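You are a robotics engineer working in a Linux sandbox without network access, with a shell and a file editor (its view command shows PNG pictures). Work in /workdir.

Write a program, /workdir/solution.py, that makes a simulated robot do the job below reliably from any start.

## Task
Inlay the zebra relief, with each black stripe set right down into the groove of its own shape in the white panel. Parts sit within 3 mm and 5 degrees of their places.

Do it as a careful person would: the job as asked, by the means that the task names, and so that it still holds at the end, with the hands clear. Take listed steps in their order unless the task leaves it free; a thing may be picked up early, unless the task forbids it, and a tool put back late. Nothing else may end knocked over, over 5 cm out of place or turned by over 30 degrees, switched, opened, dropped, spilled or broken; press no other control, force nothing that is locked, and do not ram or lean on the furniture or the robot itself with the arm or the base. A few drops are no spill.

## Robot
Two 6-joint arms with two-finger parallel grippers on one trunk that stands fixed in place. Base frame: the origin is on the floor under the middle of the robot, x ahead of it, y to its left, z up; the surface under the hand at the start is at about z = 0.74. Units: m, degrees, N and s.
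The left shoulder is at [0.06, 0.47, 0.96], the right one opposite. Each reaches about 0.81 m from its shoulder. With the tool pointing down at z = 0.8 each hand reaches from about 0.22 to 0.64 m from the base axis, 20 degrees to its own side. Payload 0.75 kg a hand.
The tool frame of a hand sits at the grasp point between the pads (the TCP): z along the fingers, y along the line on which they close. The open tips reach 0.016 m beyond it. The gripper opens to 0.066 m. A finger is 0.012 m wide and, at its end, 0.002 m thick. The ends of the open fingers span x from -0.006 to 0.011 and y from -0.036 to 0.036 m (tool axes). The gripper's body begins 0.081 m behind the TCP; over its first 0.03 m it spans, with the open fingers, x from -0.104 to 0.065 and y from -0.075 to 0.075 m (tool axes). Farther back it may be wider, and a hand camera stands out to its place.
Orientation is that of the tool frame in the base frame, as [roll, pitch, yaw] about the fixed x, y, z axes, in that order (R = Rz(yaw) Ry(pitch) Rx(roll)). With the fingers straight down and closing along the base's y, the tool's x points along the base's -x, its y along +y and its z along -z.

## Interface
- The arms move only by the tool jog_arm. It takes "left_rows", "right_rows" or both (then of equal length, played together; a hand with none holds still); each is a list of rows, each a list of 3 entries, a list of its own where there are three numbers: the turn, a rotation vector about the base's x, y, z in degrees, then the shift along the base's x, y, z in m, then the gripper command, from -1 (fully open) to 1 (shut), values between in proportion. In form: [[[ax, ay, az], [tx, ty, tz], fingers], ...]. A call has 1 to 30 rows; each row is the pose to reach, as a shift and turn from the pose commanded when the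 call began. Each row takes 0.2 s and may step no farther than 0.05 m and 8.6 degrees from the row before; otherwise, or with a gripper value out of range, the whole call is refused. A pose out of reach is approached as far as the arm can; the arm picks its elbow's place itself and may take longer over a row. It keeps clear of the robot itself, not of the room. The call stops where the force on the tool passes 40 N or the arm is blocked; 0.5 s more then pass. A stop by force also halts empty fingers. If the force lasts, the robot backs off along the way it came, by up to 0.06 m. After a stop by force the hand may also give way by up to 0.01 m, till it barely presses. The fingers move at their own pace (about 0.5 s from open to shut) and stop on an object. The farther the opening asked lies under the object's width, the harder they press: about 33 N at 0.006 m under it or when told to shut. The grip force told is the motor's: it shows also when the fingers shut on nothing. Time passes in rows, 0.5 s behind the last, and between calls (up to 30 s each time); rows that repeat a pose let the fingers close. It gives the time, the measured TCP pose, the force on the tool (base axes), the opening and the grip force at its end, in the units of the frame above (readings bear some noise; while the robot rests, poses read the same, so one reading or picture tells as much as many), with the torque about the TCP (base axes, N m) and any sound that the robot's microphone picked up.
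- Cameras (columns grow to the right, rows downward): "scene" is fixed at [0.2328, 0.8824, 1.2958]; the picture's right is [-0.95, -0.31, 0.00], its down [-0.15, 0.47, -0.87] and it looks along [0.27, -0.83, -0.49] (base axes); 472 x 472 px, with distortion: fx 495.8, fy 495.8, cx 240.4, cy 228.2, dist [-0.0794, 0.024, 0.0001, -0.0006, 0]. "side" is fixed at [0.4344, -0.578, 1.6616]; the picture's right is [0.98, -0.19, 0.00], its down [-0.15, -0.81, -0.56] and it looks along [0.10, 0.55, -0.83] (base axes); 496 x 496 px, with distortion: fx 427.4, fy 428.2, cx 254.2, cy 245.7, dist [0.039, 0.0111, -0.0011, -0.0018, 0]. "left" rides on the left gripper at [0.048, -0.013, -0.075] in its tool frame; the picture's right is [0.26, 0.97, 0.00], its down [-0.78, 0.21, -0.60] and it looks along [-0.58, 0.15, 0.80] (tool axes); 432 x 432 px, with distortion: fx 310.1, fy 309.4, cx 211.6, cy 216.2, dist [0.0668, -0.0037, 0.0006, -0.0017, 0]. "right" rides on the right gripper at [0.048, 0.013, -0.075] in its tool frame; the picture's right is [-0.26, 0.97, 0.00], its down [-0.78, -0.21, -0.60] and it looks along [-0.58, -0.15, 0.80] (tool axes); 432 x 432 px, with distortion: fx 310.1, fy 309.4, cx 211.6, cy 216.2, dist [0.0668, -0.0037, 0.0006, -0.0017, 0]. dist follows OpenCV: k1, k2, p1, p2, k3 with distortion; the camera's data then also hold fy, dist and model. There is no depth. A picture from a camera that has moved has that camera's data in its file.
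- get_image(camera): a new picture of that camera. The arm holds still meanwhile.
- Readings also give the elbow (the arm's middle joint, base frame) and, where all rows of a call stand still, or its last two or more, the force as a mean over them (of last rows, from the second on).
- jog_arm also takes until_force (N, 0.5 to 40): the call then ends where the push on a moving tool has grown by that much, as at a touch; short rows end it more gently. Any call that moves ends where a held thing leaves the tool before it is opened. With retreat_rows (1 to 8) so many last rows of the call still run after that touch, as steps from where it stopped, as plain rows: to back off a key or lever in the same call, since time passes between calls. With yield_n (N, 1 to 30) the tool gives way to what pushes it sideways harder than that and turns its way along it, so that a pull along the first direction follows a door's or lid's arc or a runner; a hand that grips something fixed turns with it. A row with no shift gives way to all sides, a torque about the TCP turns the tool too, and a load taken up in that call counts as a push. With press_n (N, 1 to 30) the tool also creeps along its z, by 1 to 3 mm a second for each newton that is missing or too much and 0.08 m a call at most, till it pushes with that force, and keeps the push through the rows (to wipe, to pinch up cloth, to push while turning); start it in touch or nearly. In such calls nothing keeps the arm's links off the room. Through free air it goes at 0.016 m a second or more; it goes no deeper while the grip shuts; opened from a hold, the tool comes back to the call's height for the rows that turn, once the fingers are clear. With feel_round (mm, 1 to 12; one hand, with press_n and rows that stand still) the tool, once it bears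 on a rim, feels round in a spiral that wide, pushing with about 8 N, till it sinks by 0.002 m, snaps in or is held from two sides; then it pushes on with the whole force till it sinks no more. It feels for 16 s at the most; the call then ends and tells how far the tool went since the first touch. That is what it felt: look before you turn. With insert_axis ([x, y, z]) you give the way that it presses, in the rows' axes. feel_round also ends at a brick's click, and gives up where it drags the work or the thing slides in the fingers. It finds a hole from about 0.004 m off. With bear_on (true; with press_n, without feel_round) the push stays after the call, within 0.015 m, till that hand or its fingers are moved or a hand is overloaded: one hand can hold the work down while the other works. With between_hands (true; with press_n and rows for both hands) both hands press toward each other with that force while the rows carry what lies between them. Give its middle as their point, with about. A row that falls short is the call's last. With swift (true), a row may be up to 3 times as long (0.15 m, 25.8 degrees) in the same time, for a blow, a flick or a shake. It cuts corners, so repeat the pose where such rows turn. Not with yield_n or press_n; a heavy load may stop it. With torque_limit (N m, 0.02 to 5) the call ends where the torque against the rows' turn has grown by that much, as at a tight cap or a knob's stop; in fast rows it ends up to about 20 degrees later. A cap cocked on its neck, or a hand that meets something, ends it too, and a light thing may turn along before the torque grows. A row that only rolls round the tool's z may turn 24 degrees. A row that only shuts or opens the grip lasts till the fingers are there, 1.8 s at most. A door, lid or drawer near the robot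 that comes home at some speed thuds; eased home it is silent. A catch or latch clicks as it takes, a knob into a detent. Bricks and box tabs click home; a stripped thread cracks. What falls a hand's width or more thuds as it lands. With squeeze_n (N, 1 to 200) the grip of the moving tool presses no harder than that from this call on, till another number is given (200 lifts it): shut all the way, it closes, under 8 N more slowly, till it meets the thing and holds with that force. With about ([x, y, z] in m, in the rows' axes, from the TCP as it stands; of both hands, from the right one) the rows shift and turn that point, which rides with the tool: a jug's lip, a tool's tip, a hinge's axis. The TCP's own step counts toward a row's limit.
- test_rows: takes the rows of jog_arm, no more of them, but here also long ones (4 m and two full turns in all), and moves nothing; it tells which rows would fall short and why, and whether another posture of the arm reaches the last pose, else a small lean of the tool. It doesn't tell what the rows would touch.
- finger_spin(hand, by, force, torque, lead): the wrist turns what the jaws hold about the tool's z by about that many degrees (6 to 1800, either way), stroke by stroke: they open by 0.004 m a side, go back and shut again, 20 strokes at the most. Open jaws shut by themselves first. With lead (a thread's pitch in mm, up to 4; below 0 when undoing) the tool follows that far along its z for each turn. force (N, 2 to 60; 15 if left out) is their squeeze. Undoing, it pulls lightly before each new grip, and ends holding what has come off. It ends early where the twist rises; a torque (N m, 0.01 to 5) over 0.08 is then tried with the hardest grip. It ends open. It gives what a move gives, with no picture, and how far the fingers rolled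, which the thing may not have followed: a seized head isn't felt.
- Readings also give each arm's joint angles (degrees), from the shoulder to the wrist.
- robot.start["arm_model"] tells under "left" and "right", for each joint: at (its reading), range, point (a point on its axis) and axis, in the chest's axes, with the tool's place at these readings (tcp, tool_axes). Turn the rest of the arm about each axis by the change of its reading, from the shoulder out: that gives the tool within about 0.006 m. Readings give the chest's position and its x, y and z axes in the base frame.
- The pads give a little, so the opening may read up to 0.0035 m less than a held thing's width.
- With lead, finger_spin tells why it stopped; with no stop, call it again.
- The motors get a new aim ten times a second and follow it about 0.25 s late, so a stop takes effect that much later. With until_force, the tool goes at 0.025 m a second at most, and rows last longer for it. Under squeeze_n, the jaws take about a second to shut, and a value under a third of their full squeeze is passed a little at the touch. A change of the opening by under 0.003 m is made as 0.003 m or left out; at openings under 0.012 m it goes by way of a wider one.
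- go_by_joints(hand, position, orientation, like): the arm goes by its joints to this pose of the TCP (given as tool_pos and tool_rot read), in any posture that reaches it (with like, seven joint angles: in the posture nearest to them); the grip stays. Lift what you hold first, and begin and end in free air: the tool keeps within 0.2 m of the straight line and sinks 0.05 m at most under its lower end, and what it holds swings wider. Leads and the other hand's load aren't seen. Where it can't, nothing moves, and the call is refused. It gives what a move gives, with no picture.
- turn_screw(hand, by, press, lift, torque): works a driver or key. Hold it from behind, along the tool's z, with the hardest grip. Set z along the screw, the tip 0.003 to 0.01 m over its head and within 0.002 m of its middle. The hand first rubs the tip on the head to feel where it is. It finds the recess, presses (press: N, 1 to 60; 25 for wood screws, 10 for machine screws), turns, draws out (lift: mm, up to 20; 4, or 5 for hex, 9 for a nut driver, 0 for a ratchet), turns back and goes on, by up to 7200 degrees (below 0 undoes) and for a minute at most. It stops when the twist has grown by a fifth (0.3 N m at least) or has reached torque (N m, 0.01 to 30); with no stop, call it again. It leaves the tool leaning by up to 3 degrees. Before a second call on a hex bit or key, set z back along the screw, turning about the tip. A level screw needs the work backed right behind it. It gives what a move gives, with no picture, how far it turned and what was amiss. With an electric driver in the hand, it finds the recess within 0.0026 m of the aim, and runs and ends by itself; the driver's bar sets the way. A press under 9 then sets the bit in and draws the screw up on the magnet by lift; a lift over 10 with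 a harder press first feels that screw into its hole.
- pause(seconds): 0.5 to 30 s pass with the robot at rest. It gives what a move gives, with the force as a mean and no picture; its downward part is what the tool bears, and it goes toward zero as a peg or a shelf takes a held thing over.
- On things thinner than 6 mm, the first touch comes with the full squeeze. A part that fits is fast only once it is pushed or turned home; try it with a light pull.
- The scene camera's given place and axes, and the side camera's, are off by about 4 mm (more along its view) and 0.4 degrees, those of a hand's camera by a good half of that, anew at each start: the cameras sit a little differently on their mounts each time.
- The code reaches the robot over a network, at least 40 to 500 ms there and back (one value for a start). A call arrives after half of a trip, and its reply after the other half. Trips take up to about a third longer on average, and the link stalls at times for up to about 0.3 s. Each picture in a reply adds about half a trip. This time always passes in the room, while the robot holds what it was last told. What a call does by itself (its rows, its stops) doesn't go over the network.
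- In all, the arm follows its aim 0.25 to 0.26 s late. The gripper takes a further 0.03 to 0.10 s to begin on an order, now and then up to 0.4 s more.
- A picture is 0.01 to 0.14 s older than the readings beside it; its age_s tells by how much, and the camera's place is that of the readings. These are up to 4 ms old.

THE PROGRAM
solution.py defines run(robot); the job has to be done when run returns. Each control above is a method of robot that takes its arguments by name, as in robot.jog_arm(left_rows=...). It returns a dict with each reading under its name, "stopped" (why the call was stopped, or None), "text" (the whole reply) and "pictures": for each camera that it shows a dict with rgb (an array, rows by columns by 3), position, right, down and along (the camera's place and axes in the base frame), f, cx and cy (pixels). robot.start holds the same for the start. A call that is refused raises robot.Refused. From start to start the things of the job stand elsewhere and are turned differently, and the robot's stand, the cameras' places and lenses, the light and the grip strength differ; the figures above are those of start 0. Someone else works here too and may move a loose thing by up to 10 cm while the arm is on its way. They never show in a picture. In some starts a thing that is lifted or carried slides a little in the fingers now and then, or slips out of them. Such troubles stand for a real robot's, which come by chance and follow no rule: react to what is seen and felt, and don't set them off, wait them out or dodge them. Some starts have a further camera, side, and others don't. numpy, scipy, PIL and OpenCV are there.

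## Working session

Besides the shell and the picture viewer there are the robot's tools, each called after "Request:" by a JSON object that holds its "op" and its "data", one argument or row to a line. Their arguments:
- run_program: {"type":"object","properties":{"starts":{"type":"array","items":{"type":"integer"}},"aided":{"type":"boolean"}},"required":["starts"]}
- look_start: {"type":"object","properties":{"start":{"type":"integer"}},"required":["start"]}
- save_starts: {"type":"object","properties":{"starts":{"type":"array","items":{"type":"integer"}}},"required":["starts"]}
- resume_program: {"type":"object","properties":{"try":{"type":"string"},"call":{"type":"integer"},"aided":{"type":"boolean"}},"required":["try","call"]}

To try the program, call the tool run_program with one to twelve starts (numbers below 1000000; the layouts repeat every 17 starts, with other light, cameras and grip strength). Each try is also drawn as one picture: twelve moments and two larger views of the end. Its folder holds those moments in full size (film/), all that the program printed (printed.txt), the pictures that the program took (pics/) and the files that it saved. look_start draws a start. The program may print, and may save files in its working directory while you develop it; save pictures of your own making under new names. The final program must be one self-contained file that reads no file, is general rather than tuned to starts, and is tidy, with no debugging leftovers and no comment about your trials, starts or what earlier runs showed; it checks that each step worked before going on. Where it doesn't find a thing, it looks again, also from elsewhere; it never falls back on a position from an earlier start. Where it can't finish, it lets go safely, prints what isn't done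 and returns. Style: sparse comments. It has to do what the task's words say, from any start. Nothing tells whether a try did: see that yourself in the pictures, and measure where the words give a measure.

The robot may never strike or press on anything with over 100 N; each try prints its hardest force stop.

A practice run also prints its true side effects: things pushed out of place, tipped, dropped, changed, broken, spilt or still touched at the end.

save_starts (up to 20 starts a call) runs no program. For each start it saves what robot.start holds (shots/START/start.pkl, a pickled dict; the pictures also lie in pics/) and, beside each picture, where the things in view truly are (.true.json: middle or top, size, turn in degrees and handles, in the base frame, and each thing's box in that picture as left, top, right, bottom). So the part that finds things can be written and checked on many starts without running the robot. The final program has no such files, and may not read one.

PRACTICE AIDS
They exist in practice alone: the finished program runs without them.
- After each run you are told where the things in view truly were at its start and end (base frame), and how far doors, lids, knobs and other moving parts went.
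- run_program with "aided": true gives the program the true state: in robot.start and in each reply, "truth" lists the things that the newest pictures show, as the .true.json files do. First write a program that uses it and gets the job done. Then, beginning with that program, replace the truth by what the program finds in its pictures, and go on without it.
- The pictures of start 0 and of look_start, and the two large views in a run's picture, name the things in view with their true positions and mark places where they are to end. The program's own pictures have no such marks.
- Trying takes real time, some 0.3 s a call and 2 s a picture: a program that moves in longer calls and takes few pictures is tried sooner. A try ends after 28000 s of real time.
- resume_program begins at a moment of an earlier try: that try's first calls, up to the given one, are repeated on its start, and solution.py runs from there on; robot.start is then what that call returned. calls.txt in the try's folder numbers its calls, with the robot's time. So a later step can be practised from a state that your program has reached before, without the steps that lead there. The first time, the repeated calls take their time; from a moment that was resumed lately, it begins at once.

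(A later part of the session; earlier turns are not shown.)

Request:
{"op": "run_program", "data": {
  "starts": [73101,73103,73104,73106,73107,73109,73110,73111,73112,73114,73115,73117]
}}

```text
start 73101: the program ran to its end; ended at 1182 s after 734 calls; force stops 0; side effects: none; picture: runs/029_start73101/film.png
truly, at the start (base frame, m): zebra stripe middle [0.487, 0.313, 0.749], turned 107.0 degrees; zebra stripe middle [0.386, 0.347, 0.749], turned 17.0 degrees; zebra stripe middle [0.468, -0.214, 0.749], turned -3.0 degrees; zebra stripe middle [0.465, 0.438, 0.749], turned -37.0 degrees; zebra stripe middle [0.272, -0.106, 0.749], turned 99.0 degrees; zebra stripe middle [0.423, -0.284, 0.749], turned 89.0 degrees; zebra stripe middle [0.559, -0.36, 0.749], turned 160.0 degrees; zebra stripe middle [0.259, 0.305, 0.749], turned 97.0 degrees; zebra stripe middle [0.281, 0.45, 0.749], turned 99.0 degrees; zebra stripe middle [0.347, 0.466, 0.749], turned 84.0 degrees; zebra stripe middle [0.385, -0.114, 0.749], turned -79.0 degrees; zebra stripe middle [0.521, -0.103, 0.749], turned -51.0 degrees; zebra stripe middle [0.34, -0.247, 0.749], turned 63.0 degrees; grooved panel middle [0.442, 0.105, 0.751], turned -90.0 degrees; zebra leaflet middle [0.689, 0.151, 0.873], turned -87.0 degrees
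truly, at the end (base frame, m): zebra stripe middle [0.51, 0.229, 0.766], turned -91.0 degrees; zebra stripe middle [0.49, 0.21, 0.766], turned -90.0 degrees; zebra stripe middle [0.488, 0.158, 0.766], turned -90.0 degrees; zebra stripe middle [0.49, 0.096, 0.766], turned -90.0 degrees; zebra stripe middle [0.508, 0.036, 0.766], turned -90.0 degrees; zebra stripe middle [0.528, 0.025, 0.766], turned -90.0 degrees; zebra stripe middle [0.459, 0.0, 0.766], turned -90.0 degrees; zebra stripe middle [0.418, 0.21, 0.766], turned -90.0 degrees; zebra stripe middle [0.421, 0.048, 0.766], turned -90.0 degrees; zebra stripe middle [0.388, 0.193, 0.766], turned -90.0 degrees; zebra stripe middle [0.382, 0.082, 0.766], turned -90.0 degrees; zebra stripe middle [0.367, 0.005, 0.766], turned -90.0 degrees; zebra stripe middle [0.351, 0.144, 0.766], turned -90.0 degrees; small petal ring middle [0.332, -0.45, 0.744], turned -90.0 degrees; flower heart middle [0.262, -0.455, 0.747], turned -90.0 degrees; wide petal ring middle [0.417, -0.445, 0.744], turned -90.0 degrees
Setback: stripe 3 doesn't sit in its groove.
Setback: stripe 4 doesn't go into its groove.
Setback: stripe 4 doesn't go into its groove.
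Setback: stripe 4 doesn't go into its groove.
Setback: the left arm was stopped: stopped in row 5 (left hand): the held thing left the tool; the commanded pose is now the measured one.
All the stripes are inlaid.

start 73103: the program ran to its end; ended at 1073 s after 603 calls; force stops 0; side effects: none; picture: runs/029_start73103/film.png
truly, at the start (base frame, m): zebra stripe middle [0.533, 0.255, 0.749], turned -103.0 degrees; zebra stripe middle [0.436, 0.297, 0.749], turned 17.0 degrees; zebra stripe middle [0.523, -0.242, 0.749], turned -8.0 degrees; zebra stripe middle [0.536, 0.354, 0.749], turned -42.0 degrees; zebra stripe middle [0.313, -0.197, 0.749], turned 92.0 degrees; zebra stripe middle [0.426, -0.344, 0.749], turned 86.0 degrees; zebra stripe middle [0.595, -0.197, 0.749], turned -68.0 degrees; zebra stripe middle [0.379, 0.322, 0.749], turned 74.0 degrees; zebra stripe middle [0.29, 0.286, 0.749], turned 77.0 degrees; zebra stripe middle [0.394, 0.441, 0.749], turned 86.0 degrees; zebra stripe middle [0.436, -0.191, 0.749], turned -82.0 degrees; zebra stripe middle [0.685, -0.163, 0.749], turned 24.0 degrees; zebra stripe middle [0.377, -0.196, 0.749], turned 85.0 degrees; grooved panel middle [0.492, 0.055, 0.751], turned -90.0 degrees; zebra leaflet middle [0.727, 0.117, 0.873], turned -90.0 degrees
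truly, at the end (base frame, m): zebra stripe middle [0.554, 0.182, 0.766], turned -89.0 degrees; zebra stripe middle [0.534, 0.162, 0.766], turned -89.0 degrees; zebra stripe middle [0.532, 0.11, 0.766], turned -89.0 degrees; zebra stripe middle [0.534, 0.048, 0.766], turned -89.0 degrees; zebra stripe middle [0.553, -0.012, 0.766], turned -90.0 degrees; zebra stripe middle [0.573, -0.023, 0.766], turned -89.0 degrees; zebra stripe middle [0.505, -0.048, 0.766], turned -89.0 degrees; zebra stripe middle [0.461, 0.162, 0.766], turned -91.0 degrees; zebra stripe middle [0.466, 0.0, 0.766], turned -89.0 degrees; zebra stripe middle [0.433, 0.144, 0.766], turned -89.0 degrees; zebra stripe middle [0.426, 0.031, 0.766], turned -89.0 degrees; zebra stripe middle [0.412, -0.045, 0.766], turned -89.0 degrees; zebra stripe middle [0.396, 0.094, 0.766], turned -90.0 degrees; flower heart middle [0.312, -0.505, 0.747], turned -90.0 degrees; small petal ring middle [0.382, -0.5, 0.744], turned -90.0 degrees; flower heart middle [0.312, -0.585, 0.747], turned -90.0 degrees
Setback: stripe 2 doesn't sit in its groove.
All the stripes are inlaid.

start 73104: the program ran to its end; ended at 1028 s after 571 calls; force stops 0; side effects: none; picture: runs/029_start73104/film.png
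truly, at the start (base frame, m): zebra stripe middle [0.478, 0.367, 0.749], turned 19.0 degrees; zebra stripe middle [0.397, 0.339, 0.749], turned 23.0 degrees; zebra stripe middle [0.449, -0.197, 0.749], turned -3.0 degrees; zebra stripe middle [0.578, 0.397, 0.749], turned 7.0 degrees; zebra stripe middle [0.261, -0.052, 0.749], turned -97.0 degrees; zebra stripe middle [0.461, -0.297, 0.749], turned 84.0 degrees; zebra stripe middle [0.532, -0.194, 0.749], turned -108.0 degrees; zebra stripe middle [0.329, 0.371, 0.749], turned 100.0 degrees; zebra stripe middle [0.214, 0.372, 0.749], turned -72.0 degrees; zebra stripe middle [0.296, 0.459, 0.749], turned -87.0 degrees; zebra stripe middle [0.389, -0.148, 0.749], turned -93.0 degrees; zebra stripe middle [0.532, -0.11, 0.749], turned 48.0 degrees; zebra stripe middle [0.326, -0.221, 0.749], turned 109.0 degrees; grooved panel middle [0.442, 0.105, 0.751], turned -90.0 degrees; zebra leaflet middle [0.701, 0.086, 0.873], turned -90.0 degrees
truly, at the end (base frame, m): zebra stripe middle [0.511, 0.228, 0.766], turned -90.0 degrees; zebra stripe middle [0.49, 0.208, 0.766], turned -90.0 degrees; zebra stripe middle [0.488, 0.157, 0.766], turned -90.0 degrees; zebra stripe middle [0.49, 0.095, 0.766], turned -90.0 degrees; zebra stripe middle [0.507, 0.034, 0.766], turned -89.0 degrees; zebra stripe middle [0.528, 0.024, 0.766], turned -89.0 degrees; zebra stripe middle [0.46, -0.001, 0.766], turned -90.0 degrees; zebra stripe middle [0.417, 0.21, 0.766], turned -90.0 degrees; zebra stripe middle [0.421, 0.047, 0.766], turned -90.0 degrees; zebra stripe middle [0.388, 0.192, 0.766], turned -90.0 degrees; zebra stripe middle [0.382, 0.08, 0.766], turned -89.0 degrees; zebra stripe middle [0.367, 0.003, 0.766],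 turned -90.0 degrees; zebra stripe middle [0.351, 0.142, 0.766], turned -90.0 degrees; flower heart middle [0.262, -0.455, 0.747], turned -90.0 degrees; small petal ring middle [0.332, -0.45, 0.744], turned -90.0 degrees; flower heart middle [0.262, -0.535, 0.747], turned -90.0 degrees
Setback: stripe 2 isn't where it was.
Setback: the right arm was stopped: stopped in row 5 (right hand): the held thing left the tool; the commanded pose is now the measured one.
Setback: stripe 7 doesn't sit in its groove.
All the stripes are inlaid.

start 73106: the program ran to its end; ended at 1100 s after 547 calls; force stops 0; side effects: none; picture: runs/029_start73106/film.png
truly, at the start (base frame, m): zebra stripe middle [0.6, 0.266, 0.749], turned 147.0 degrees; zebra stripe middle [0.52, 0.346, 0.749], turned -2.0 degrees; zebra stripe middle [0.611, -0.244, 0.749], turned -168.0 degrees; zebra stripe middle [0.661, 0.365, 0.749], turned 79.0 degrees; zebra stripe middle [0.372, -0.2, 0.749], turned 1.0 degrees; zebra stripe middle [0.527, -0.262, 0.749], turned 87.0 degrees; zebra stripe middle [0.697, -0.392, 0.749], turned -39.0 degrees; zebra stripe middle [0.394, 0.256, 0.749], turned 90.0 degrees; zebra stripe middle [0.335, 0.389, 0.749], turned 106.0 degrees; zebra stripe middle [0.423, 0.398, 0.749], turned 103.0 degrees; zebra stripe middle [0.367, -0.049, 0.749], turned -90.0 degrees; zebra stripe middle [0.635, -0.144, 0.749], turned -18.0 degrees; zebra stripe middle [0.339, -0.346, 0.749], turned -80.0 degrees; grooved panel middle [0.542, 0.055, 0.751], turned -90.0 degrees
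truly, at the end (base frame, m): zebra stripe middle [0.603, 0.174, 0.766], turned -89.0 degrees; zebra stripe middle [0.582, 0.155, 0.766], turned -89.0 degrees; zebra stripe middle [0.582, 0.103, 0.766], turned -88.0 degrees; zebra stripe middle [0.585, 0.041, 0.766], turned -89.0 degrees; zebra stripe middle [0.604, -0.019, 0.766], turned -89.0 degrees; zebra stripe middle [0.623, -0.03, 0.766], turned -89.0 degrees; zebra stripe middle [0.556, -0.055, 0.766], turned -89.0 degrees; zebra stripe middle [0.51, 0.155, 0.766], turned -88.0 degrees; zebra stripe middle [0.517, -0.009, 0.766], turned -89.0 degrees; zebra stripe middle [0.481, 0.137, 0.766], turned -89.0 degrees; zebra stripe middle [0.478, 0.024, 0.766], turned -89.0 degrees; zebra stripe middle [0.464, -0.053, 0.766], turned -89.0 degrees; zebra stripe middle [0.446, 0.087, 0.766], turned -89.0 degrees; flower heart middle [0.362, -0.505, 0.747], turned -90.0 degrees; small petal ring middle [0.432, -0.5, 0.744], turned -90.0 degrees; flower heart middle [0.362, -0.585, 0.747], turned -90.0 degrees
Setback: stripe 3 doesn't sit in its groove.
Setback: the fingers didn't get hold of stripe 5.
All the stripes are inlaid.

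start 73107: the program ran to its end; ended at 938 s after 556 calls; force stops 0; side effects: none; picture: runs/029_start73107/film.png
truly, at the start (base frame, m): zebra stripe middle [0.592, 0.24, 0.749], turned 80.0 degrees; zebra stripe middle [0.489, 0.29, 0.749], turned 14.0 degrees; zebra stripe middle [0.645, -0.242, 0.749], turned -24.0 degrees; zebra stripe middle [0.653, 0.335, 0.749], turned -10.0 degrees; zebra stripe middle [0.362, -0.181, 0.749], turned -95.0 degrees; zebra stripe middle [0.51, -0.33, 0.749], turned 98.0 degrees; zebra stripe middle [0.571, -0.366, 0.749], turned 92.0 degrees; zebra stripe middle [0.43, 0.32, 0.749], turned 81.0 degrees; zebra stripe middle [0.362, 0.319, 0.749], turned -98.0 degrees; zebra stripe middle [0.516, 0.405, 0.749], turned -124.0 degrees; zebra stripe middle [0.508, -0.2, 0.749], turned -94.0 degrees; zebra stripe middle [0.607, -0.142, 0.749], turned 6.0 degrees; zebra stripe middle [0.459, -0.233, 0.749], turned 88.0 degrees; grooved panel middle [0.542, 0.055, 0.751], turned -90.0 degrees
truly, at the end (base frame, m): zebra stripe middle [0.602, 0.178, 0.766], turned -89.0 degrees; zebra stripe middle [0.581, 0.159, 0.766], turned -89.0 degrees; zebra stripe middle [0.581, 0.107, 0.766], turned -89.0 degrees; zebra stripe middle [0.584, 0.045, 0.766], turned -89.0 degrees; zebra stripe middle [0.603, -0.015, 0.766], turned -89.0 degrees; zebra stripe middle [0.623, -0.025, 0.766], turned -89.0 degrees; zebra stripe middle [0.556, -0.052, 0.766], turned -89.0 degrees; zebra stripe middle [0.509, 0.158, 0.766], turned -89.0 degrees; zebra stripe middle [0.516, -0.004, 0.766], turned -89.0 degrees; zebra stripe middle [0.48, 0.14, 0.766], turned -89.0 degrees; zebra stripe middle [0.476, 0.027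, 0.766], turned -89.0 degrees; zebra stripe middle [0.463, -0.049, 0.766], turned -89.0 degrees; zebra stripe middle [0.445, 0.089, 0.766], turned -89.0 degrees; flower heart middle [0.362, -0.505, 0.747], turned -90.0 degrees; small petal ring middle [0.432, -0.5, 0.744], turned -90.0 degrees; flower heart middle [0.362, -0.585, 0.747], turned -90.0 degrees
Setback: the right arm was stopped: stopped in row 5 (right hand): the held thing left the tool; the commanded pose is now the measured one.
Setback: stripe 11 doesn't sit in its groove.
All the stripes are inlaid.

start 73109: the program ran to its end; ended at 903 s after 508 calls; force stops 0; side effects: none; picture: runs/029_start73109/film.png
truly, at the start (base frame, m): zebra stripe middle [0.566, 0.297, 0.749], turned -18.0 degrees; zebra stripe middle [0.487, 0.285, 0.749], turned 19.0 degrees; zebra stripe middle [0.565, -0.164, 0.749], turned 3.0 degrees; zebra stripe middle [0.679, 0.352, 0.749], turned -46.0 degrees; zebra stripe middle [0.392, -0.216, 0.749], turned 164.0 degrees; zebra stripe middle [0.521, -0.324, 0.749], turned 71.0 degrees; zebra stripe middle [0.648, -0.285, 0.749], turned 37.0 degrees; zebra stripe middle [0.389, 0.233, 0.749], turned -102.0 degrees; zebra stripe middle [0.333, 0.357, 0.749], turned -77.0 degrees; zebra stripe middle [0.411, 0.403, 0.749], turned 107.0 degrees; zebra stripe middle [0.52, -0.175, 0.749], turned -82.0 degrees; zebra stripe middle [0.634, -0.156, 0.749], turned -177.0 degrees; zebra stripe middle [0.405, -0.412, 0.749], turned 173.0 degrees; grooved panel middle [0.542, 0.055, 0.751], turned -90.0 degrees
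truly, at the end (base frame, m): zebra stripe middle [0.603, 0.176, 0.766], turned -88.0 degrees; zebra stripe middle [0.582, 0.156, 0.766], turned -89.0 degrees; zebra stripe middle [0.582, 0.104, 0.766], turned -89.0 degrees; zebra stripe middle [0.585, 0.043, 0.766], turned -89.0 degrees; zebra stripe middle [0.603, -0.018, 0.766], turned -89.0 degrees; zebra stripe middle [0.624, -0.028, 0.766], turned -88.0 degrees; zebra stripe middle [0.557, -0.055, 0.766], turned -89.0 degrees; zebra stripe middle [0.51, 0.155, 0.766], turned -89.0 degrees; zebra stripe middle [0.517, -0.007, 0.766], turned -89.0 degrees; zebra stripe middle [0.481, 0.137, 0.766], turned -89.0 degrees; zebra stripe middle [0.477, 0.025, 0.766], turned -88.0 degrees; zebra stripe middle [0.463, -0.053, 0.766], turned -89.0 degrees; zebra stripe middle [0.446, 0.087, 0.766], turned -89.0 degrees; flower heart middle [0.362, -0.505, 0.747], turned -90.0 degrees; small petal ring middle [0.432, -0.5, 0.744], turned -90.0 degrees; flower heart middle [0.362, -0.585, 0.747], turned -90.0 degrees
All the stripes are inlaid.

start 73110: the program ran to its end; ended at 978 s after 560 calls; force stops 0; side effects: none; picture: runs/029_start73110/film.png
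truly, at the start (base frame, m): zebra stripe middle [0.586, 0.232, 0.749], turned -94.0 degrees; zebra stripe middle [0.527, 0.349, 0.749], turned 12.0 degrees; zebra stripe middle [0.554, -0.246, 0.749], turned -16.0 degrees; zebra stripe middle [0.632, 0.317, 0.749], turned -14.0 degrees; zebra stripe middle [0.377, -0.229, 0.749], turned 77.0 degrees; zebra stripe middle [0.63, -0.274, 0.749], turned 174.0 degrees; zebra stripe middle [0.534, -0.381, 0.749], turned -58.0 degrees; zebra stripe middle [0.439, 0.276, 0.749], turned 73.0 degrees; zebra stripe middle [0.355, 0.355, 0.749], turned 62.0 degrees; zebra stripe middle [0.45, 0.419, 0.749], turned 90.0 degrees; zebra stripe middle [0.497, -0.162, 0.749], turned -82.0 degrees; zebra stripe middle [0.634, -0.182, 0.749], turned 116.0 degrees; zebra stripe middle [0.456, -0.289, 0.749], turned 83.0 degrees; grooved panel middle [0.542, 0.055, 0.751], turned -90.0 degrees
truly, at the end (base frame, m): zebra stripe middle [0.601, 0.179, 0.766], turned -88.0 degrees; zebra stripe middle [0.581, 0.159, 0.766], turned -88.0 degrees; zebra stripe middle [0.58, 0.107, 0.766], turned -89.0 degrees; zebra stripe middle [0.583, 0.045, 0.766], turned -88.0 degrees; zebra stripe middle [0.603, -0.015, 0.766], turned -89.0 degrees; zebra stripe middle [0.623, -0.025, 0.766], turned -88.0 degrees; zebra stripe middle [0.556, -0.051, 0.766], turned -89.0 degrees; zebra stripe middle [0.508, 0.159, 0.766], turned -88.0 degrees; zebra stripe middle [0.516, -0.005, 0.766], turned -88.0 degrees; zebra stripe middle [0.479, 0.139, 0.766], turned -88.0 degrees; zebra stripe middle [0.476, 0.027, 0.766], turned -88.0 degrees; zebra stripe middle [0.463, -0.05, 0.766], turned -87.0 degrees; zebra stripe middle [0.444, 0.09, 0.766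], turned -88.0 degrees; flower heart middle [0.362, -0.505, 0.747], turned -90.0 degrees; small petal ring middle [0.432, -0.5, 0.744], turned -90.0 degrees; flower heart middle [0.362, -0.585, 0.747], turned -90.0 degrees
Setback: stripe 1 doesn't sit in its groove.
All the stripes are inlaid.

start 73111: the program ran to its end; ended at 1103 s after 661 calls; force stops 0; side effects: none; picture: runs/029_start73111/film.png
truly, at the start (base frame, m): zebra stripe middle [0.572, 0.331, 0.749], turned 76.0 degrees; zebra stripe middle [0.436, 0.347, 0.749], turned 17.0 degrees; zebra stripe middle [0.509, -0.209, 0.749], turned -18.0 degrees; zebra stripe middle [0.519, 0.432, 0.749], turned -55.0 degrees; zebra stripe middle [0.295, -0.127, 0.749], turned 126.0 degrees; zebra stripe middle [0.465, -0.339, 0.749], turned 84.0 degrees; zebra stripe middle [0.579, -0.347, 0.749], turned -90.0 degrees; zebra stripe middle [0.385, 0.36, 0.749], turned 71.0 degrees; zebra stripe middle [0.304, 0.339, 0.749], turned -98.0 degrees; zebra stripe middle [0.373, 0.492, 0.749], turned 86.0 degrees; zebra stripe middle [0.393, -0.122, 0.749], turned -81.0 degrees; zebra stripe middle [0.572, -0.15, 0.749], turned -120.0 degrees; zebra stripe middle [0.388, -0.269, 0.749], turned 94.0 degrees; grooved panel middle [0.492, 0.105, 0.751], turned -90.0 degrees; zebra leaflet middle [0.74, 0.135, 0.873], turned -89.0 degrees
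truly, at the end (base frame, m): zebra stripe middle [0.549, 0.234, 0.766], turned -87.0 degrees; zebra stripe middle [0.53, 0.214, 0.766], turned -88.0 degrees; zebra stripe middle [0.53, 0.163, 0.766], turned -88.0 degrees; zebra stripe middle [0.533, 0.1, 0.766], turned -88.0 degrees; zebra stripe middle [0.554, 0.04, 0.766], turned -88.0 degrees; zebra stripe middle [0.574, 0.03, 0.766], turned -88.0 degrees; zebra stripe middle [0.507, 0.004, 0.766], turned -88.0 degrees; zebra stripe middle [0.457, 0.212, 0.766], turned -88.0 degrees; zebra stripe middle [0.468, 0.05, 0.766], turned -88.0 degrees; zebra stripe middle [0.428, 0.194, 0.766], turned -87.0 degrees; zebra stripe middle [0.426, 0.081, 0.766], turned -88.0 degrees; zebra stripe middle [0.414, 0.004, 0.766], turned -88.0 degrees; zebra stripe middle [0.393, 0.143, 0.766], turned -88.0 degrees; flower heart middle [0.312, -0.455, 0.747], turned -90.0 degrees; small petal ring middle [0.382, -0.45, 0.744], turned -90.0 degrees; flower heart middle [0.312, -0.535, 0.747], turned -90.0 degrees
Setback: the right arm was stopped: stopped in row 12 (right hand): the held thing left the tool; the commanded pose is now the measured one.
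Setback: stripe 8 doesn't go into its groove.
Setback: stripe 11 doesn't go into its groove.
All the stripes are inlaid.

start 73112: the program ran to its end; ended at 1040 s after 525 calls; force stops 0; side effects: none; picture: runs/029_start73112/film.png
truly, at the start (base frame, m): zebra stripe middle [0.602, 0.317, 0.749], turned 36.0 degrees; zebra stripe middle [0.484, 0.332, 0.749], turned 14.0 degrees; zebra stripe middle [0.564, -0.172, 0.749], turned -3.0 degrees; zebra stripe middle [0.648, 0.449, 0.749], turned -139.0 degrees; zebra stripe middle [0.371, -0.168, 0.749], turned -99.0 degrees; zebra stripe middle [0.664, -0.208, 0.749], turned -152.0 degrees; zebra stripe middle [0.59, -0.322, 0.749], turned -89.0 degrees; zebra stripe middle [0.425, 0.303, 0.749], turned 106.0 degrees; zebra stripe middle [0.374, 0.421, 0.749], turned 95.0 degrees; zebra stripe middle [0.507, 0.465, 0.749], turned 77.0 degrees; zebra stripe middle [0.511, -0.123, 0.749], turned -79.0 degrees; zebra stripe middle [0.634, -0.106, 0.749], turned 45.0 degrees; zebra stripe middle [0.358, -0.307, 0.749], turned -106.0 degrees; grooved panel middle [0.542, 0.105, 0.751], turned -90.0 degrees
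truly, at the end (base frame, m): zebra stripe middle [0.606, 0.229, 0.766], turned -89.0 degrees; zebra stripe middle [0.585, 0.21, 0.766], turned -89.0 degrees; zebra stripe middle [0.585, 0.157, 0.766], turned -89.0 degrees; zebra stripe middle [0.587, 0.095, 0.766], turned -88.0 degrees; zebra stripe middle [0.606, 0.035, 0.766], turned -89.0 degrees; zebra stripe middle [0.627, 0.025, 0.766], turned -89.0 degrees; zebra stripe middle [0.559, 0.0, 0.766], turned -90.0 degrees; zebra stripe middle [0.513, 0.209, 0.766], turned -90.0 degrees; zebra stripe middle [0.52, 0.046, 0.766], turned -89.0 degrees; zebra stripe middle [0.484, 0.191, 0.766], turned -89.0 degrees; zebra stripe middle [0.48, 0.078, 0.766], turned -88.0 degrees; zebra stripe middle [0.467, 0.001, 0.766], turned -89.0 degrees; zebra stripe middle [0.448, 0.141, 0.766], turned -89.0 degrees; flower heart middle [0.362, -0.455, 0.747], turned -90.0 degrees; flower heart middle [0.362, -0.535, 0.747], turned -90.0 degrees; small petal ring middle [0.432, -0.45, 0.744], turned -90.0 degrees
Setback: stripe 3 doesn't sit in its groove.
All the stripes are inlaid.

start 73114: the program ran to its end; ended at 898 s after 534 calls; force stops 0; side effects: none; picture: runs/029_start73114/film.png
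truly, at the start (base frame, m): zebra stripe middle [0.69, 0.28, 0.749], turned -106.0 degrees; zebra stripe middle [0.511, 0.313, 0.749], turned -5.0 degrees; zebra stripe middle [0.639, -0.252, 0.749], turned -6.0 degrees; zebra stripe middle [0.668, 0.39, 0.749], turned 5.0 degrees; zebra stripe middle [0.371, -0.27, 0.749], turned 64.0 degrees; zebra stripe middle [0.544, -0.261, 0.749], turned -75.0 degrees; zebra stripe middle [0.612, -0.374, 0.749], turned -104.0 degrees; zebra stripe middle [0.445, 0.271, 0.749], turned 99.0 degrees; zebra stripe middle [0.384, 0.354, 0.749], turned 90.0 degrees; zebra stripe middle [0.443, 0.405, 0.749], turned 89.0 degrees; zebra stripe middle [0.386, -0.12, 0.749], turned -68.0 degrees; zebra stripe middle [0.632, -0.147, 0.749], turned -13.0 degrees; zebra stripe middle [0.454, -0.279, 0.749], turned 86.0 degrees; grooved panel middle [0.542, 0.055, 0.751], turned -90.0 degrees
truly, at the end (base frame, m): zebra stripe middle [0.603, 0.177, 0.766], turned -90.0 degrees; zebra stripe middle [0.582, 0.157, 0.766], turned -89.0 degrees; zebra stripe middle [0.581, 0.105, 0.766], turned -90.0 degrees; zebra stripe middle [0.583, 0.043, 0.766], turned -89.0 degrees; zebra stripe middle [0.601, -0.018, 0.766], turned -89.0 degrees; zebra stripe middle [0.622, -0.028, 0.766], turned -90.0 degrees; zebra stripe middle [0.553, -0.052, 0.766], turned -90.0 degrees; zebra stripe middle [0.509, 0.157, 0.766], turned -89.0 degrees; zebra stripe middle [0.514, -0.006, 0.766], turned -89.0 degrees; zebra stripe middle [0.48, 0.14, 0.766], turned -89.0 degrees; zebra stripe middle [0.474, 0.028, 0.766], turned -90.0 degrees; zebra stripe middle [0.461, -0.05, 0.766], turned -90.0 degrees; zebra stripe middle [0.443, 0.09, 0.766],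 turned -89.0 degrees; flower heart middle [0.362, -0.505, 0.747], turned -90.0 degrees; small petal ring middle [0.432, -0.5, 0.744], turned -90.0 degrees; flower heart middle [0.362, -0.585, 0.747], turned -90.0 degrees
All the stripes are inlaid.

start 73115: the program ran to its end; ended at 904 s after 537 calls; force stops 0; side effects: none; picture: runs/029_start73115/film.png
truly, at the start (base frame, m): zebra stripe middle [0.579, 0.317, 0.749], turned 14.0 degrees; zebra stripe middle [0.448, 0.346, 0.749], turned 2.0 degrees; zebra stripe middle [0.503, -0.164, 0.749], turned -3.0 degrees; zebra stripe middle [0.555, 0.417, 0.749], turned -72.0 degrees; zebra stripe middle [0.374, -0.136, 0.749], turned 86.0 degrees; zebra stripe middle [0.47, -0.311, 0.749], turned -153.0 degrees; zebra stripe middle [0.682, -0.181, 0.749], turned 143.0 degrees; zebra stripe middle [0.302, 0.247, 0.749], turned -154.0 degrees; zebra stripe middle [0.336, 0.481, 0.749], turned -95.0 degrees; zebra stripe middle [0.429, 0.454, 0.749], turned 100.0 degrees; zebra stripe middle [0.452, -0.121, 0.749], turned -84.0 degrees; zebra stripe middle [0.554, -0.13, 0.749], turned -107.0 degrees; zebra stripe middle [0.349, -0.266, 0.749], turned 3.0 degrees; grooved panel middle [0.492, 0.105, 0.751], turned -90.0 degrees; zebra leaflet middle [0.728, 0.102, 0.873], turned -91.0 degrees
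truly, at the end (base frame, m): zebra stripe middle [0.553, 0.229, 0.766], turned -88.0 degrees; zebra stripe middle [0.533, 0.21, 0.766], turned -89.0 degrees; zebra stripe middle [0.532, 0.158, 0.766], turned -89.0 degrees; zebra stripe middle [0.534, 0.097, 0.766], turned -89.0 degrees; zebra stripe middle [0.553, 0.036, 0.766], turned -89.0 degrees; zebra stripe middle [0.574, 0.025, 0.766], turned -89.0 degrees; zebra stripe middle [0.505, 0.0, 0.766], turned -89.0 degrees; zebra stripe middle [0.46, 0.209, 0.766], turned -90.0 degrees; zebra stripe middle [0.467, 0.048, 0.766], turned -89.0 degrees; zebra stripe middle [0.431, 0.191, 0.766], turned -89.0 degrees; zebra stripe middle [0.427, 0.08, 0.766], turned -89.0 degrees; zebra stripe middle [0.412, 0.002, 0.766], turned -89.0 degrees; zebra stripe middle [0.395, 0.141, 0.766], turned -89.0 degrees; flower heart middle [0.312, -0.455, 0.747], turned -90.0 degrees; small petal ring middle [0.382, -0.45, 0.744], turned -90.0 degrees; flower heart middle [0.312, -0.535, 0.747], turned -90.0 degrees
Setback: stripe 4 isn't where it was.
All the stripes are inlaid.

start 73117: the program ran to its end; ended at 1072 s after 538 calls; force stops 0; side effects: none; picture: runs/029_start73117/film.png
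truly, at the start (base frame, m): zebra stripe middle [0.624, 0.298, 0.749], turned -145.0 degrees; zebra stripe middle [0.484, 0.285, 0.749], turned 12.0 degrees; zebra stripe middle [0.569, -0.213, 0.749], turned -11.0 degrees; zebra stripe middle [0.555, 0.407, 0.749], turned -41.0 degrees; zebra stripe middle [0.336, -0.221, 0.749], turned -133.0 degrees; zebra stripe middle [0.494, -0.322, 0.749], turned 113.0 degrees; zebra stripe middle [0.721, -0.372, 0.749], turned -32.0 degrees; zebra stripe middle [0.351, 0.18, 0.749], turned 79.0 degrees; zebra stripe middle [0.354, 0.364, 0.749], turned -129.0 degrees; zebra stripe middle [0.453, 0.421, 0.749], turned 96.0 degrees; zebra stripe middle [0.505, -0.177, 0.749], turned -65.0 degrees; zebra stripe middle [0.673, -0.16, 0.749], turned -84.0 degrees; zebra stripe middle [0.397, -0.375, 0.749], turned -165.0 degrees; grooved panel middle [0.542, 0.055, 0.751], turned -90.0 degrees; zebra leaflet middle [0.786, 0.129, 0.873], turned -87.0 degrees
truly, at the end (base frame, m): zebra stripe middle [0.6, 0.175, 0.766], turned -89.0 degrees; zebra stripe middle [0.579, 0.156, 0.766], turned -89.0 degrees; zebra stripe middle [0.579, 0.104, 0.766], turned -89.0 degrees; zebra stripe middle [0.581, 0.042, 0.766], turned -89.0 degrees; zebra stripe middle [0.6, -0.018, 0.766], turned -89.0 degrees; zebra stripe middle [0.619, -0.028, 0.766], turned -90.0 degrees; zebra stripe middle [0.552, -0.054, 0.766], turned -89.0 degrees; zebra stripe middle [0.507, 0.156, 0.766], turned -89.0 degrees; zebra stripe middle [0.513, -0.007, 0.766], turned -89.0 degrees; zebra stripe middle [0.478, 0.138, 0.766], turned -89.0 degrees; zebra stripe middle [0.473, 0.026, 0.766], turned -89.0 degrees; zebra stripe middle [0.459, -0.052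, 0.766], turned -90.0 degrees; zebra stripe middle [0.442, 0.088, 0.766], turned -89.0 degrees; flower heart middle [0.362, -0.505, 0.747], turned -90.0 degrees; small petal ring middle [0.432, -0.5, 0.744], turned -90.0 degrees; flower heart middle [0.362, -0.585, 0.747], turned -90.0 degrees
Setback: the fingers didn't get hold of stripe 0.
Setback: stripe 0 isn't where it was.
All the stripes are inlaid.
```

```bash
cd /workdir && cmp solution.py dev/solution_final_029.py && echo same && wc -l solution.py && ls runs | tail -20 && ls runs/029_start73101
```

```text
same
1536 solution.py
026_start5114
026_start5115
026_start5116
027_start5109
028_start5101
028_start5102
028_start5109
028_start5111
029_start73101
029_start73103
029_start73104
029_start73106
029_start73107
029_start73109
029_start73110
029_start73111
029_start73112
029_start73114
029_start73115
029_start73117
calls.txt
film
film.png
pics
printed.txt
solution.py
```

View /workdir/runs/029_start73101/film.png

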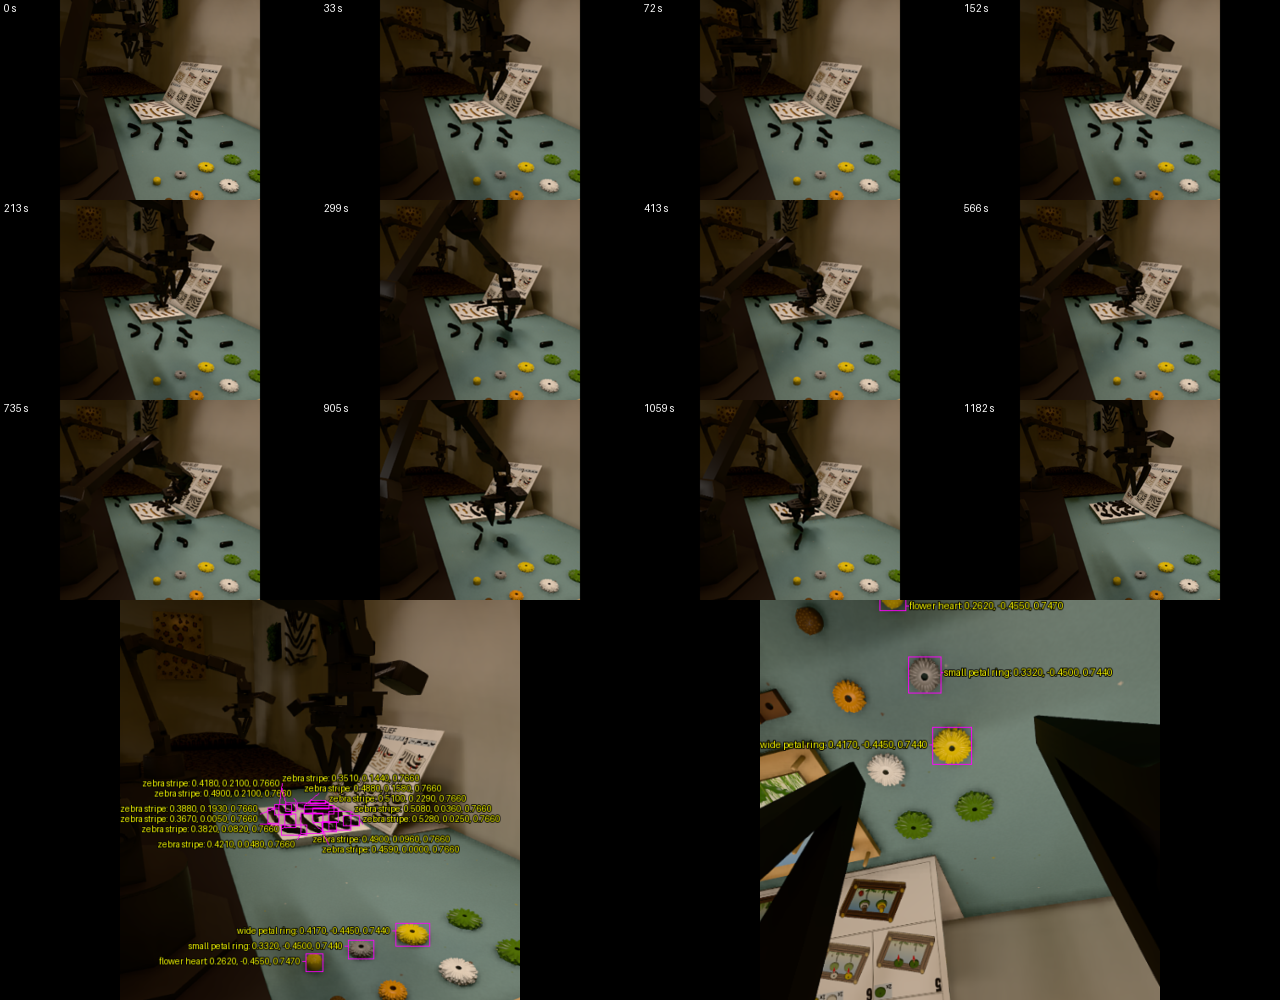

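```bash
cd /workdir && ls runs/029_start73101/film runs/029_start73101/pics | head -40; cat runs/029_start73101/printed.txt; ls; ls dev src shots | head -120
```

```text
runs/029_start73101/film:
00_0s.png
01_33s.png
02_72s.png
03_152s.png
04_213s.png
05_299s.png
06_413s.png
07_566s.png
08_735s.png
09_905s.png
10_1059s.png
11_1182s.png

runs/029_start73101/pics:
000_left.json
000_left.png
000_right.json
000_right.png
000_scene.json
000_scene.png
000_side.json
000_side.png
001_scene.json
001_scene.png
005_left.json
005_left.png
007_left.json
007_left.png
010_left.json
010_left.png
012_left.json
012_left.png
015_left.json
015_left.png
017_left.json
017_left.png
020_left.json
020_left.png
022_left.json
Setback: stripe 3 doesn't sit in its groove.
Setback: stripe 4 doesn't go into its groove.
Setback: stripe 4 doesn't go into its groove.
Setback: stripe 4 doesn't go into its groove.
Setback: the left arm was stopped: stopped in row 5 (left hand): the held thing left the tool; the commanded pose is now the measured one.
All the stripes are inlaid.
build.py
dev
pics
runs
shots
solution.py
src
start0
view
dev:
an1.py
base.py
c1.pkl
c1.py
c2.py
ca1.py
ca2.py
ca3.py
ca4.py
ca5.py
crop.py
d1.py
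d2.py
d3.py
dr1.py
dr2.py
dr3.py
eb1.py
eb2.py
eb3.py
f1.py
f2.py
f3.py
fake0.py
g1.py
h1.py
id1.py
id2.py
id3.py
id4.py
id5.py
id6.py
ih1.py
ih2.py
ih3.py
ih4.py
ih5.py
ih6.py
k1.pkl
k1.py
k2.py
k3.pkl
k3.py
k4.py
k5.py
kin.py
l1.py
l2.py
l3.py
lay.py
m1.py
m2.pkl
m2.py
m3.pkl
m3.py
m4.pkl
m4.py
m5.pkl
m5.py
mont.py
mv.py
notes.py
old_edges.txt
p1.py
p2.py
pl1.py
pl2.py
pl3.py
plot.py
poly.pkl
q1.py
reach.py
rect0.npy
ri1.py
ri2.py
s1.py
s2.py
s3.py
s4.py
s5.py
sc1.py
se1.py
se2.py
sg1.py
sh1.pkl
sh1.py
sh2.pkl
sh2.py
show.py
si1.py
sl1.py
solution_final_026.py
solution_final_029.py
src_023
st1.py
st2.py
st3.py
sv1.py
t1.py
tp1.py
tp2.py
truth.py
v10.py
vis0.py
wrap.py
x2.py
x3.py
x4.py
x5.py
x6.py
x7.py
x8.py

shots:
0
1
10
11
12
```

```bash
cd /workdir && sed -n 1,260p solution.py
```

```text
"""Inlays the zebra relief.

The hand cameras calibrate both arms on the panel and tell the stripes apart by their outlines. The panel is drawn
within reach, each stripe is tapped down into its groove and checked by sight, and the panel is pushed back.
"""
from collections import Counter, namedtuple
from itertools import product

import cv2
import numpy as np
from scipy import optimize
from scipy.spatial import cKDTree
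from scipy.spatial.transform import Rotation

MM = 0.001
DEG = np.pi / 180
UP = np.array([0.0, 0.0, 1.0])
TABLE = 0.74
CRUISE = TABLE + 0.065


# ---------------------------------------------------------------- geometry

def frame(R=np.eye(3), p=(0, 0, 0)):
    R, p = np.asarray(R, float), np.asarray(p, float)
    T = np.zeros(np.broadcast_shapes(R.shape[:-2], p.shape[:-1]) + (4, 4))
    T[..., :3, :3], T[..., :3, 3], T[..., 3, 3] = R, p, 1
    return T


def shift(x=0.0, y=0.0, z=0.0):
    return frame(p=(x, y, z))


def turn(axis, angle):
    """Rotation (or rotations) about x, y or z, given as 0, 1 or 2."""
    angle = np.asarray(angle, float)
    T = np.zeros(angle.shape + (4, 4)) + np.eye(4)
    i, j = (axis + 1) % 3, (axis + 2) % 3
    T[..., i, i] = T[..., j, j] = np.cos(angle)
    T[..., j, i], T[..., i, j] = np.sin(angle), -np.sin(angle)
    return T


def flat(x, y, yaw, z):
    return shift(x, y, z) @ turn(2, yaw)


def level(T, z):
    return flat(*T[:2, 3], heading(T), z)


def inverse(T):
    R = np.swapaxes(T[..., :3, :3], -1, -2)
    return frame(R, -(R @ T[..., :3, 3:])[..., 0])


def apply(T, points):
    return points @ np.swapaxes(T[..., :3, :3], -1, -2) + T[..., None, :3, 3]


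def twist(v):
    return frame(Rotation.from_rotvec(v[:3]).as_matrix(), v[3:])


def untwist(T):
    return np.r_[Rotation.from_matrix(T[:3, :3]).as_rotvec(), T[:3, 3]]


def heading(T):
    return np.arctan2(T[1, 0], T[0, 0])


def norm(v):
    return np.linalg.norm(v, axis=-1)


def unit(v):
    return v / (norm(v)[..., None] + 1e-12)


def downward(position, yaw, lean=0.0, tilt=0.0):
    """Tool pointing down, its camera behind it as seen along yaw; lean swings the tips forward, tilt sideways."""
    return frame(p=position) @ turn(2, yaw) @ turn(0, tilt) @ turn(1, np.pi - np.asarray(lean))


def attitude(T):
    """Yaw, lean and tilt of a tool that points roughly down."""
    return np.arctan2([-T[0, 1], -T[2, 0], T[2, 1]], [T[1, 1], -T[2, 2], norm(T[:2, 1])])


def wrapped(angle):
    return (angle + np.pi) % (2 * np.pi) - np.pi


def raised(T, height):
    return shift(z=height) @ T


# ---------------------------------------------------------------- the kit

# Centre lines of the grooves (x, y in mm from the middle of the panel's top), wide end first.
CENTRE_LINES = [
    [87.51, 126.09, 77.79, 121.58, 67.25, 120.33, 56.16, 123.91, 47.67, 127.65],
    [87.22, 91.75, 74.36, 87.66, 62.42, 85.15, 49.75, 85.80, 37.45, 88.76, 26.26, 94.33, 17.75, 103.58, 12.06,
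     114.86, 6.83, 126.45],
    [87.09, 55.90, 75.09, 52.89, 63.06, 50.48, 50.81, 50.44, 38.48, 52.80, 26.49, 53.99, 14.81, 50.83, 3.70,
     45.55],
    [87.02, 21.04, 74.44, 18.52, 62.95, 16.20, 51.92, 13.58, 40.67, 10.94, 29.42, 6.97, 20.00, -0.01, 13.01,
     -9.42, 8.28, -20.18, 6.65, -31.55, 6.24, -43.89],
    [60.10, -125.38, 55.14, -113.73, 50.08, -101.93, 46.38, -89.64, 43.70, -77.14, 42.27, -64.29, 43.49, -51.68,
     48.08, -39.74, 55.45, -29.24, 65.51, -21.60, 77.03, -17.64, 90.04, -14.24],
    [89.35, -55.45, 80.85, -64.01, 78.68, -75.69, 81.41, -87.51, 86.42, -98.56, 93.57, -108.56],
    [22.00, -125.41, 17.95, -116.54, 13.78, -105.34, 11.27, -93.85, 9.67, -83.91],
    [-28.23, 124.42, -24.41, 115.26, -21.10, 104.59, -20.71, 93.46, -21.74, 83.92],
    [-15.80, -125.34, -20.97, -112.86, -24.96, -100.94, -27.10, -88.19, -27.90, -75.03, -28.05, -62.43, -27.99,
     -50.34, -27.90, -38.16, -27.33, -25.58, -25.81, -12.87, -22.66, -0.66, -18.26, 12.14],
    [-63.89, 124.61, -57.48, 112.16, -53.74, 99.52, -54.82, 85.54, -55.07, 72.63, -49.57, 60.42, -42.07, 49.37],
    [-58.97, 15.12, -61.55, 3.43, -63.00, -8.16, -62.05, -19.95, -60.40, -31.42, -60.28, -43.06, -62.32, -54.49,
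     -65.18, -66.01],
    [-58.48, -125.63, -64.79, -114.04, -74.71, -105.82, -86.31, -99.75, -92.50, -88.37, -95.84, -75.82],
    [-91.44, 87.11, -89.57, 73.59, -89.03, 61.49, -90.59, 48.98, -92.82, 36.89, -94.25, 24.71, -94.95, 12.56,
     -95.40, 0.41, -95.84, -12.02],
]
PANEL_HALF = np.array([0.115, 0.150])
PANEL_TOP = TABLE + 0.022
DEPTH, PLAY = 5 * MM, 1.08 * MM


def ribs(index, inset=0.0):
    """Middles, cross directions and half widths of the sections along a groove, its rounded ends included."""
    line = np.reshape(CENTRE_LINES[index], (-1, 2)) * MM
    along = unit(np.gradient(line, axis=0))
    head, tail = np.array([5.68, 3.64]) * MM, np.array([3.01, 4.73]) * MM
    middle = np.vstack([line[0] - np.outer(head - inset * np.array([0.85, 0.45]), along[0]), line,
                        line[-1] + np.outer(tail - inset * np.array([0.25, 0.75]), along[-1])])
    across = np.pad(along, ((2, 2), (0, 0)), "edge")[:, ::-1] * [-1, 1]
    half = np.r_[3.87, 7.04, np.linspace(8.75, 5.68, len(line)), 4.51, 2.42] * MM
    return middle, across, half - inset * np.r_[1, 0.9, np.ones(len(line)), 0.85, 0.35]


def along_ring(corners, step):
    """Points along a counter-clockwise polygon, with their outward normals."""
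    points, normals = [], []
    for a, b in zip(corners, np.roll(corners, -1, 0)):
        n = max(1, round(norm(b - a) / step))
        points.append(a + np.outer((np.arange(n) + 0.5) / n, b - a))
        normals.append(np.tile(unit(b - a)[::-1] * [1, -1], (n, 1)))
    return np.vstack(points), np.vstack(normals)


def lifted(points, z=0.0):
    return np.c_[points, np.full(len(points), z)]


def groove(index):
    middle, across, half = ribs(index)
    return np.vstack([middle - half[:, None] * across, (middle + half[:, None] * across)[::-1]])


GROOVES = [groove(i) for i in range(len(CENTRE_LINES))]
BORDER = PANEL_HALF * [[1, 1], [-1, 1], [-1, -1], [1, -1]]


class Panel:
    """The edges of the panel's white top and the silhouettes of the inlaid stripes; normals point to the white."""
    glint, inverted = 0.0, 0.0

    def __init__(self, inlaid=None, without=None):
        self.inlaid = {index: pose for index, pose in (inlaid or {}).items() if index != without}
        rings = [along_ring(ring, 2.5 * MM) for index, ring in enumerate(GROOVES)
                 if index not in self.inlaid and index != without]
        self.points, self.normals = (lifted(np.vstack(part)) for part in zip(*rings, along_ring(BORDER[::-1], 4 * MM)))

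    def outline(self, view, pose):
        covered = view.draw([solid for i, T in self.inlaid.items() for solid in STRIPES[i].solids(pose @ T)])
        clear = ~view.at(covered, view.project(apply(pose, self.points - MM * self.normals)))
        parts = [(self.points[clear], np.cross(UP, self.normals[clear]), self.normals[clear])]
        for index, T in self.inlaid.items():
            points, tangents, normals = SUNKEN[index].outline(view, pose @ T, covered)
            parts.append((apply(T, points[::2]), tangents[::2] @ T[:3, :3].T, normals[::2] @ T[:3, :3].T))
        points, tangents, normals = map(np.vstack, zip(*parts))
        clear = ~view.at(covered, view.project(apply(pose, points + 2 * MM * normals)))
        return points[clear], tangents[clear], normals[clear]


class Stripe:
    """A stripe in the panel's axes, its underside at z = 0; its outline is its silhouette above `floor`."""
    glint, inverted = 1.6 * MM, 0.6

    def __init__(self, index, floor=-1.0):
        self.floor = floor
        middle, across, half = ribs(index, PLAY)
        top = np.r_[13, 16, np.linspace(18, 17.5, len(half) - 4), 16, 13] * MM
        dome = np.pad(np.linspace(4.9, 3.7, len(half) - 4), 2, "edge") * MM
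        ys = np.outer(half, [1, 1, 0.88, 0.55, 0, -0.55, -0.88, -1, -1])
        zs = np.pad(top[:, None] - np.outer(dome, [1, 0.5, 0.13, 0, 0.13, 0.5, 1]), ((0, 0), (1, 1)))
        self.centre = np.r_[np.average(middle[2:-2], 0, half[2:-2]), 0]
        self.line, self.half = lifted(middle) - self.centre, half
        self.sections = np.dstack([middle[:, None] + ys[..., None] * across[:, None], zs]) - self.centre
        self.corners, self.chord = self.sections.reshape(-1, 3), self.line[-1] - self.line[0]
        ring = np.vstack([self.sections[:, 0, :2], self.sections[::-1, -1, :2]])
        self.rim = lifted(along_ring(ring, 4 * MM)[0], 15 * MM)
        self.seat = shift(*self.centre[:2], -DEPTH)
        self.trace()

    def trace(self):
        v, w = self.sections, np.roll(self.sections, -1, 1)
        faces = unit(np.cross(v[1:] - w[:-1], v[:-1] - w[1:]))
        ends = [np.broadcast_to(unit(v[i].mean(0) * [1, 1, 0] - v[j].mean(0) * [1, 1, 0]), v[:1].shape)
                for i, j in ((0, 1), (-1, -2))]
        ringed = np.vstack([ends[0], faces, ends[1]])
        groups = [(v[:-1], v[1:], faces, np.roll(faces, 1, 1)), (v, w, ringed[1:], ringed[:-1])]
        a, b, left, right = (np.vstack([part.reshape(-1, 3) for part in parts]) for parts in zip(*groups))
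        count = np.ceil(norm(b - a) / (2.5 * MM)).astype(int)
        edge = np.repeat(np.arange(len(a)), count)
        share = np.concatenate([(np.arange(n) + 0.5) / n for n in count])
        self.points = a[edge] + share[:, None] * (b - a)[edge]
        self.tangents, self.faces = unit(b - a)[edge], np.stack([left[edge], right[edge]])

    def postures(self):
        """The stripe upright and rolled about its chord, each time resting on the origin."""
        for roll in np.arange(0, 360, 45) * DEG:
            pose = turn(0, roll) @ turn(2, -np.arctan2(self.chord[1], self.chord[0]))
            corners = apply(pose, self.corners)
            yield shift(*-corners[:, :2].mean(0), -corners[:, 2].min()) @ pose

    def solids(self, pose):
        placed = apply(pose, self.sections)
        return np.concatenate([placed[:-1], placed[1:]], 1)

    def outline(self, view, pose, covered=None):
        eye = (inverse(pose) @ view.pose)[:3, 3]
        facing = (self.faces * (eye - self.points)).sum(2) > 0
        rim = (facing[0] != facing[1]) & (self.points[:, 2] > self.floor)
        points, tangents, outward = self.points[rim], self.tangents[rim], self.faces[:, rim].sum(0)
        aside = unit(np.cross(tangents, eye - points))
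        aside *= np.sign((aside * outward).sum(1))[:, None]
        beside = points + aside * 1.5 * norm(eye - points)[:, None] / view.focal[0]
        covered = view.draw(self.solids(pose)) if covered is None else covered
        clear = ~view.at(covered, view.project(apply(pose, beside)))
        return points[clear], tangents[clear], aside[clear]


STRIPES = [Stripe(i) for i in range(len(GROOVES))]
SUNKEN = [Stripe(i, DEPTH + 2 * MM) for i in range(len(GROOVES))]

FINGER = np.array([[7.8, 0.4, 16], [-3.3, 0.4, 16], [7.8, 2.2, 16], [-3.3, 2.2, 16],
                   [22.5, 6.5, -52], [-21, 5.2, -55], [22, 32, -52], [-21, 32, -55]]) * MM
KNUCKLE = np.array([[x, y, z] for y in (7, 32)
                    for x, z in ((19, -38), (24.5, -44), (27, -52), (24, -60), (0, -65), (0, -38))]) * MM
BODY = np.array([[x, y, z] for z in (-81, -125) for x, y in
                 ((-104, -45), (-104, 45), (-45, -75), (-45, 75), (45, -75), (45, 75), (70, -45), (70, 45))]) * MM
TIP = np.array([2.3, 0, 16]) * MM


def fingers(opening, parts=(FINGER, KNUCKLE)):
    return [(part + [0, opening / 2, 0]) * [1, side, 1] for side in (1, -1) for part in parts]
```

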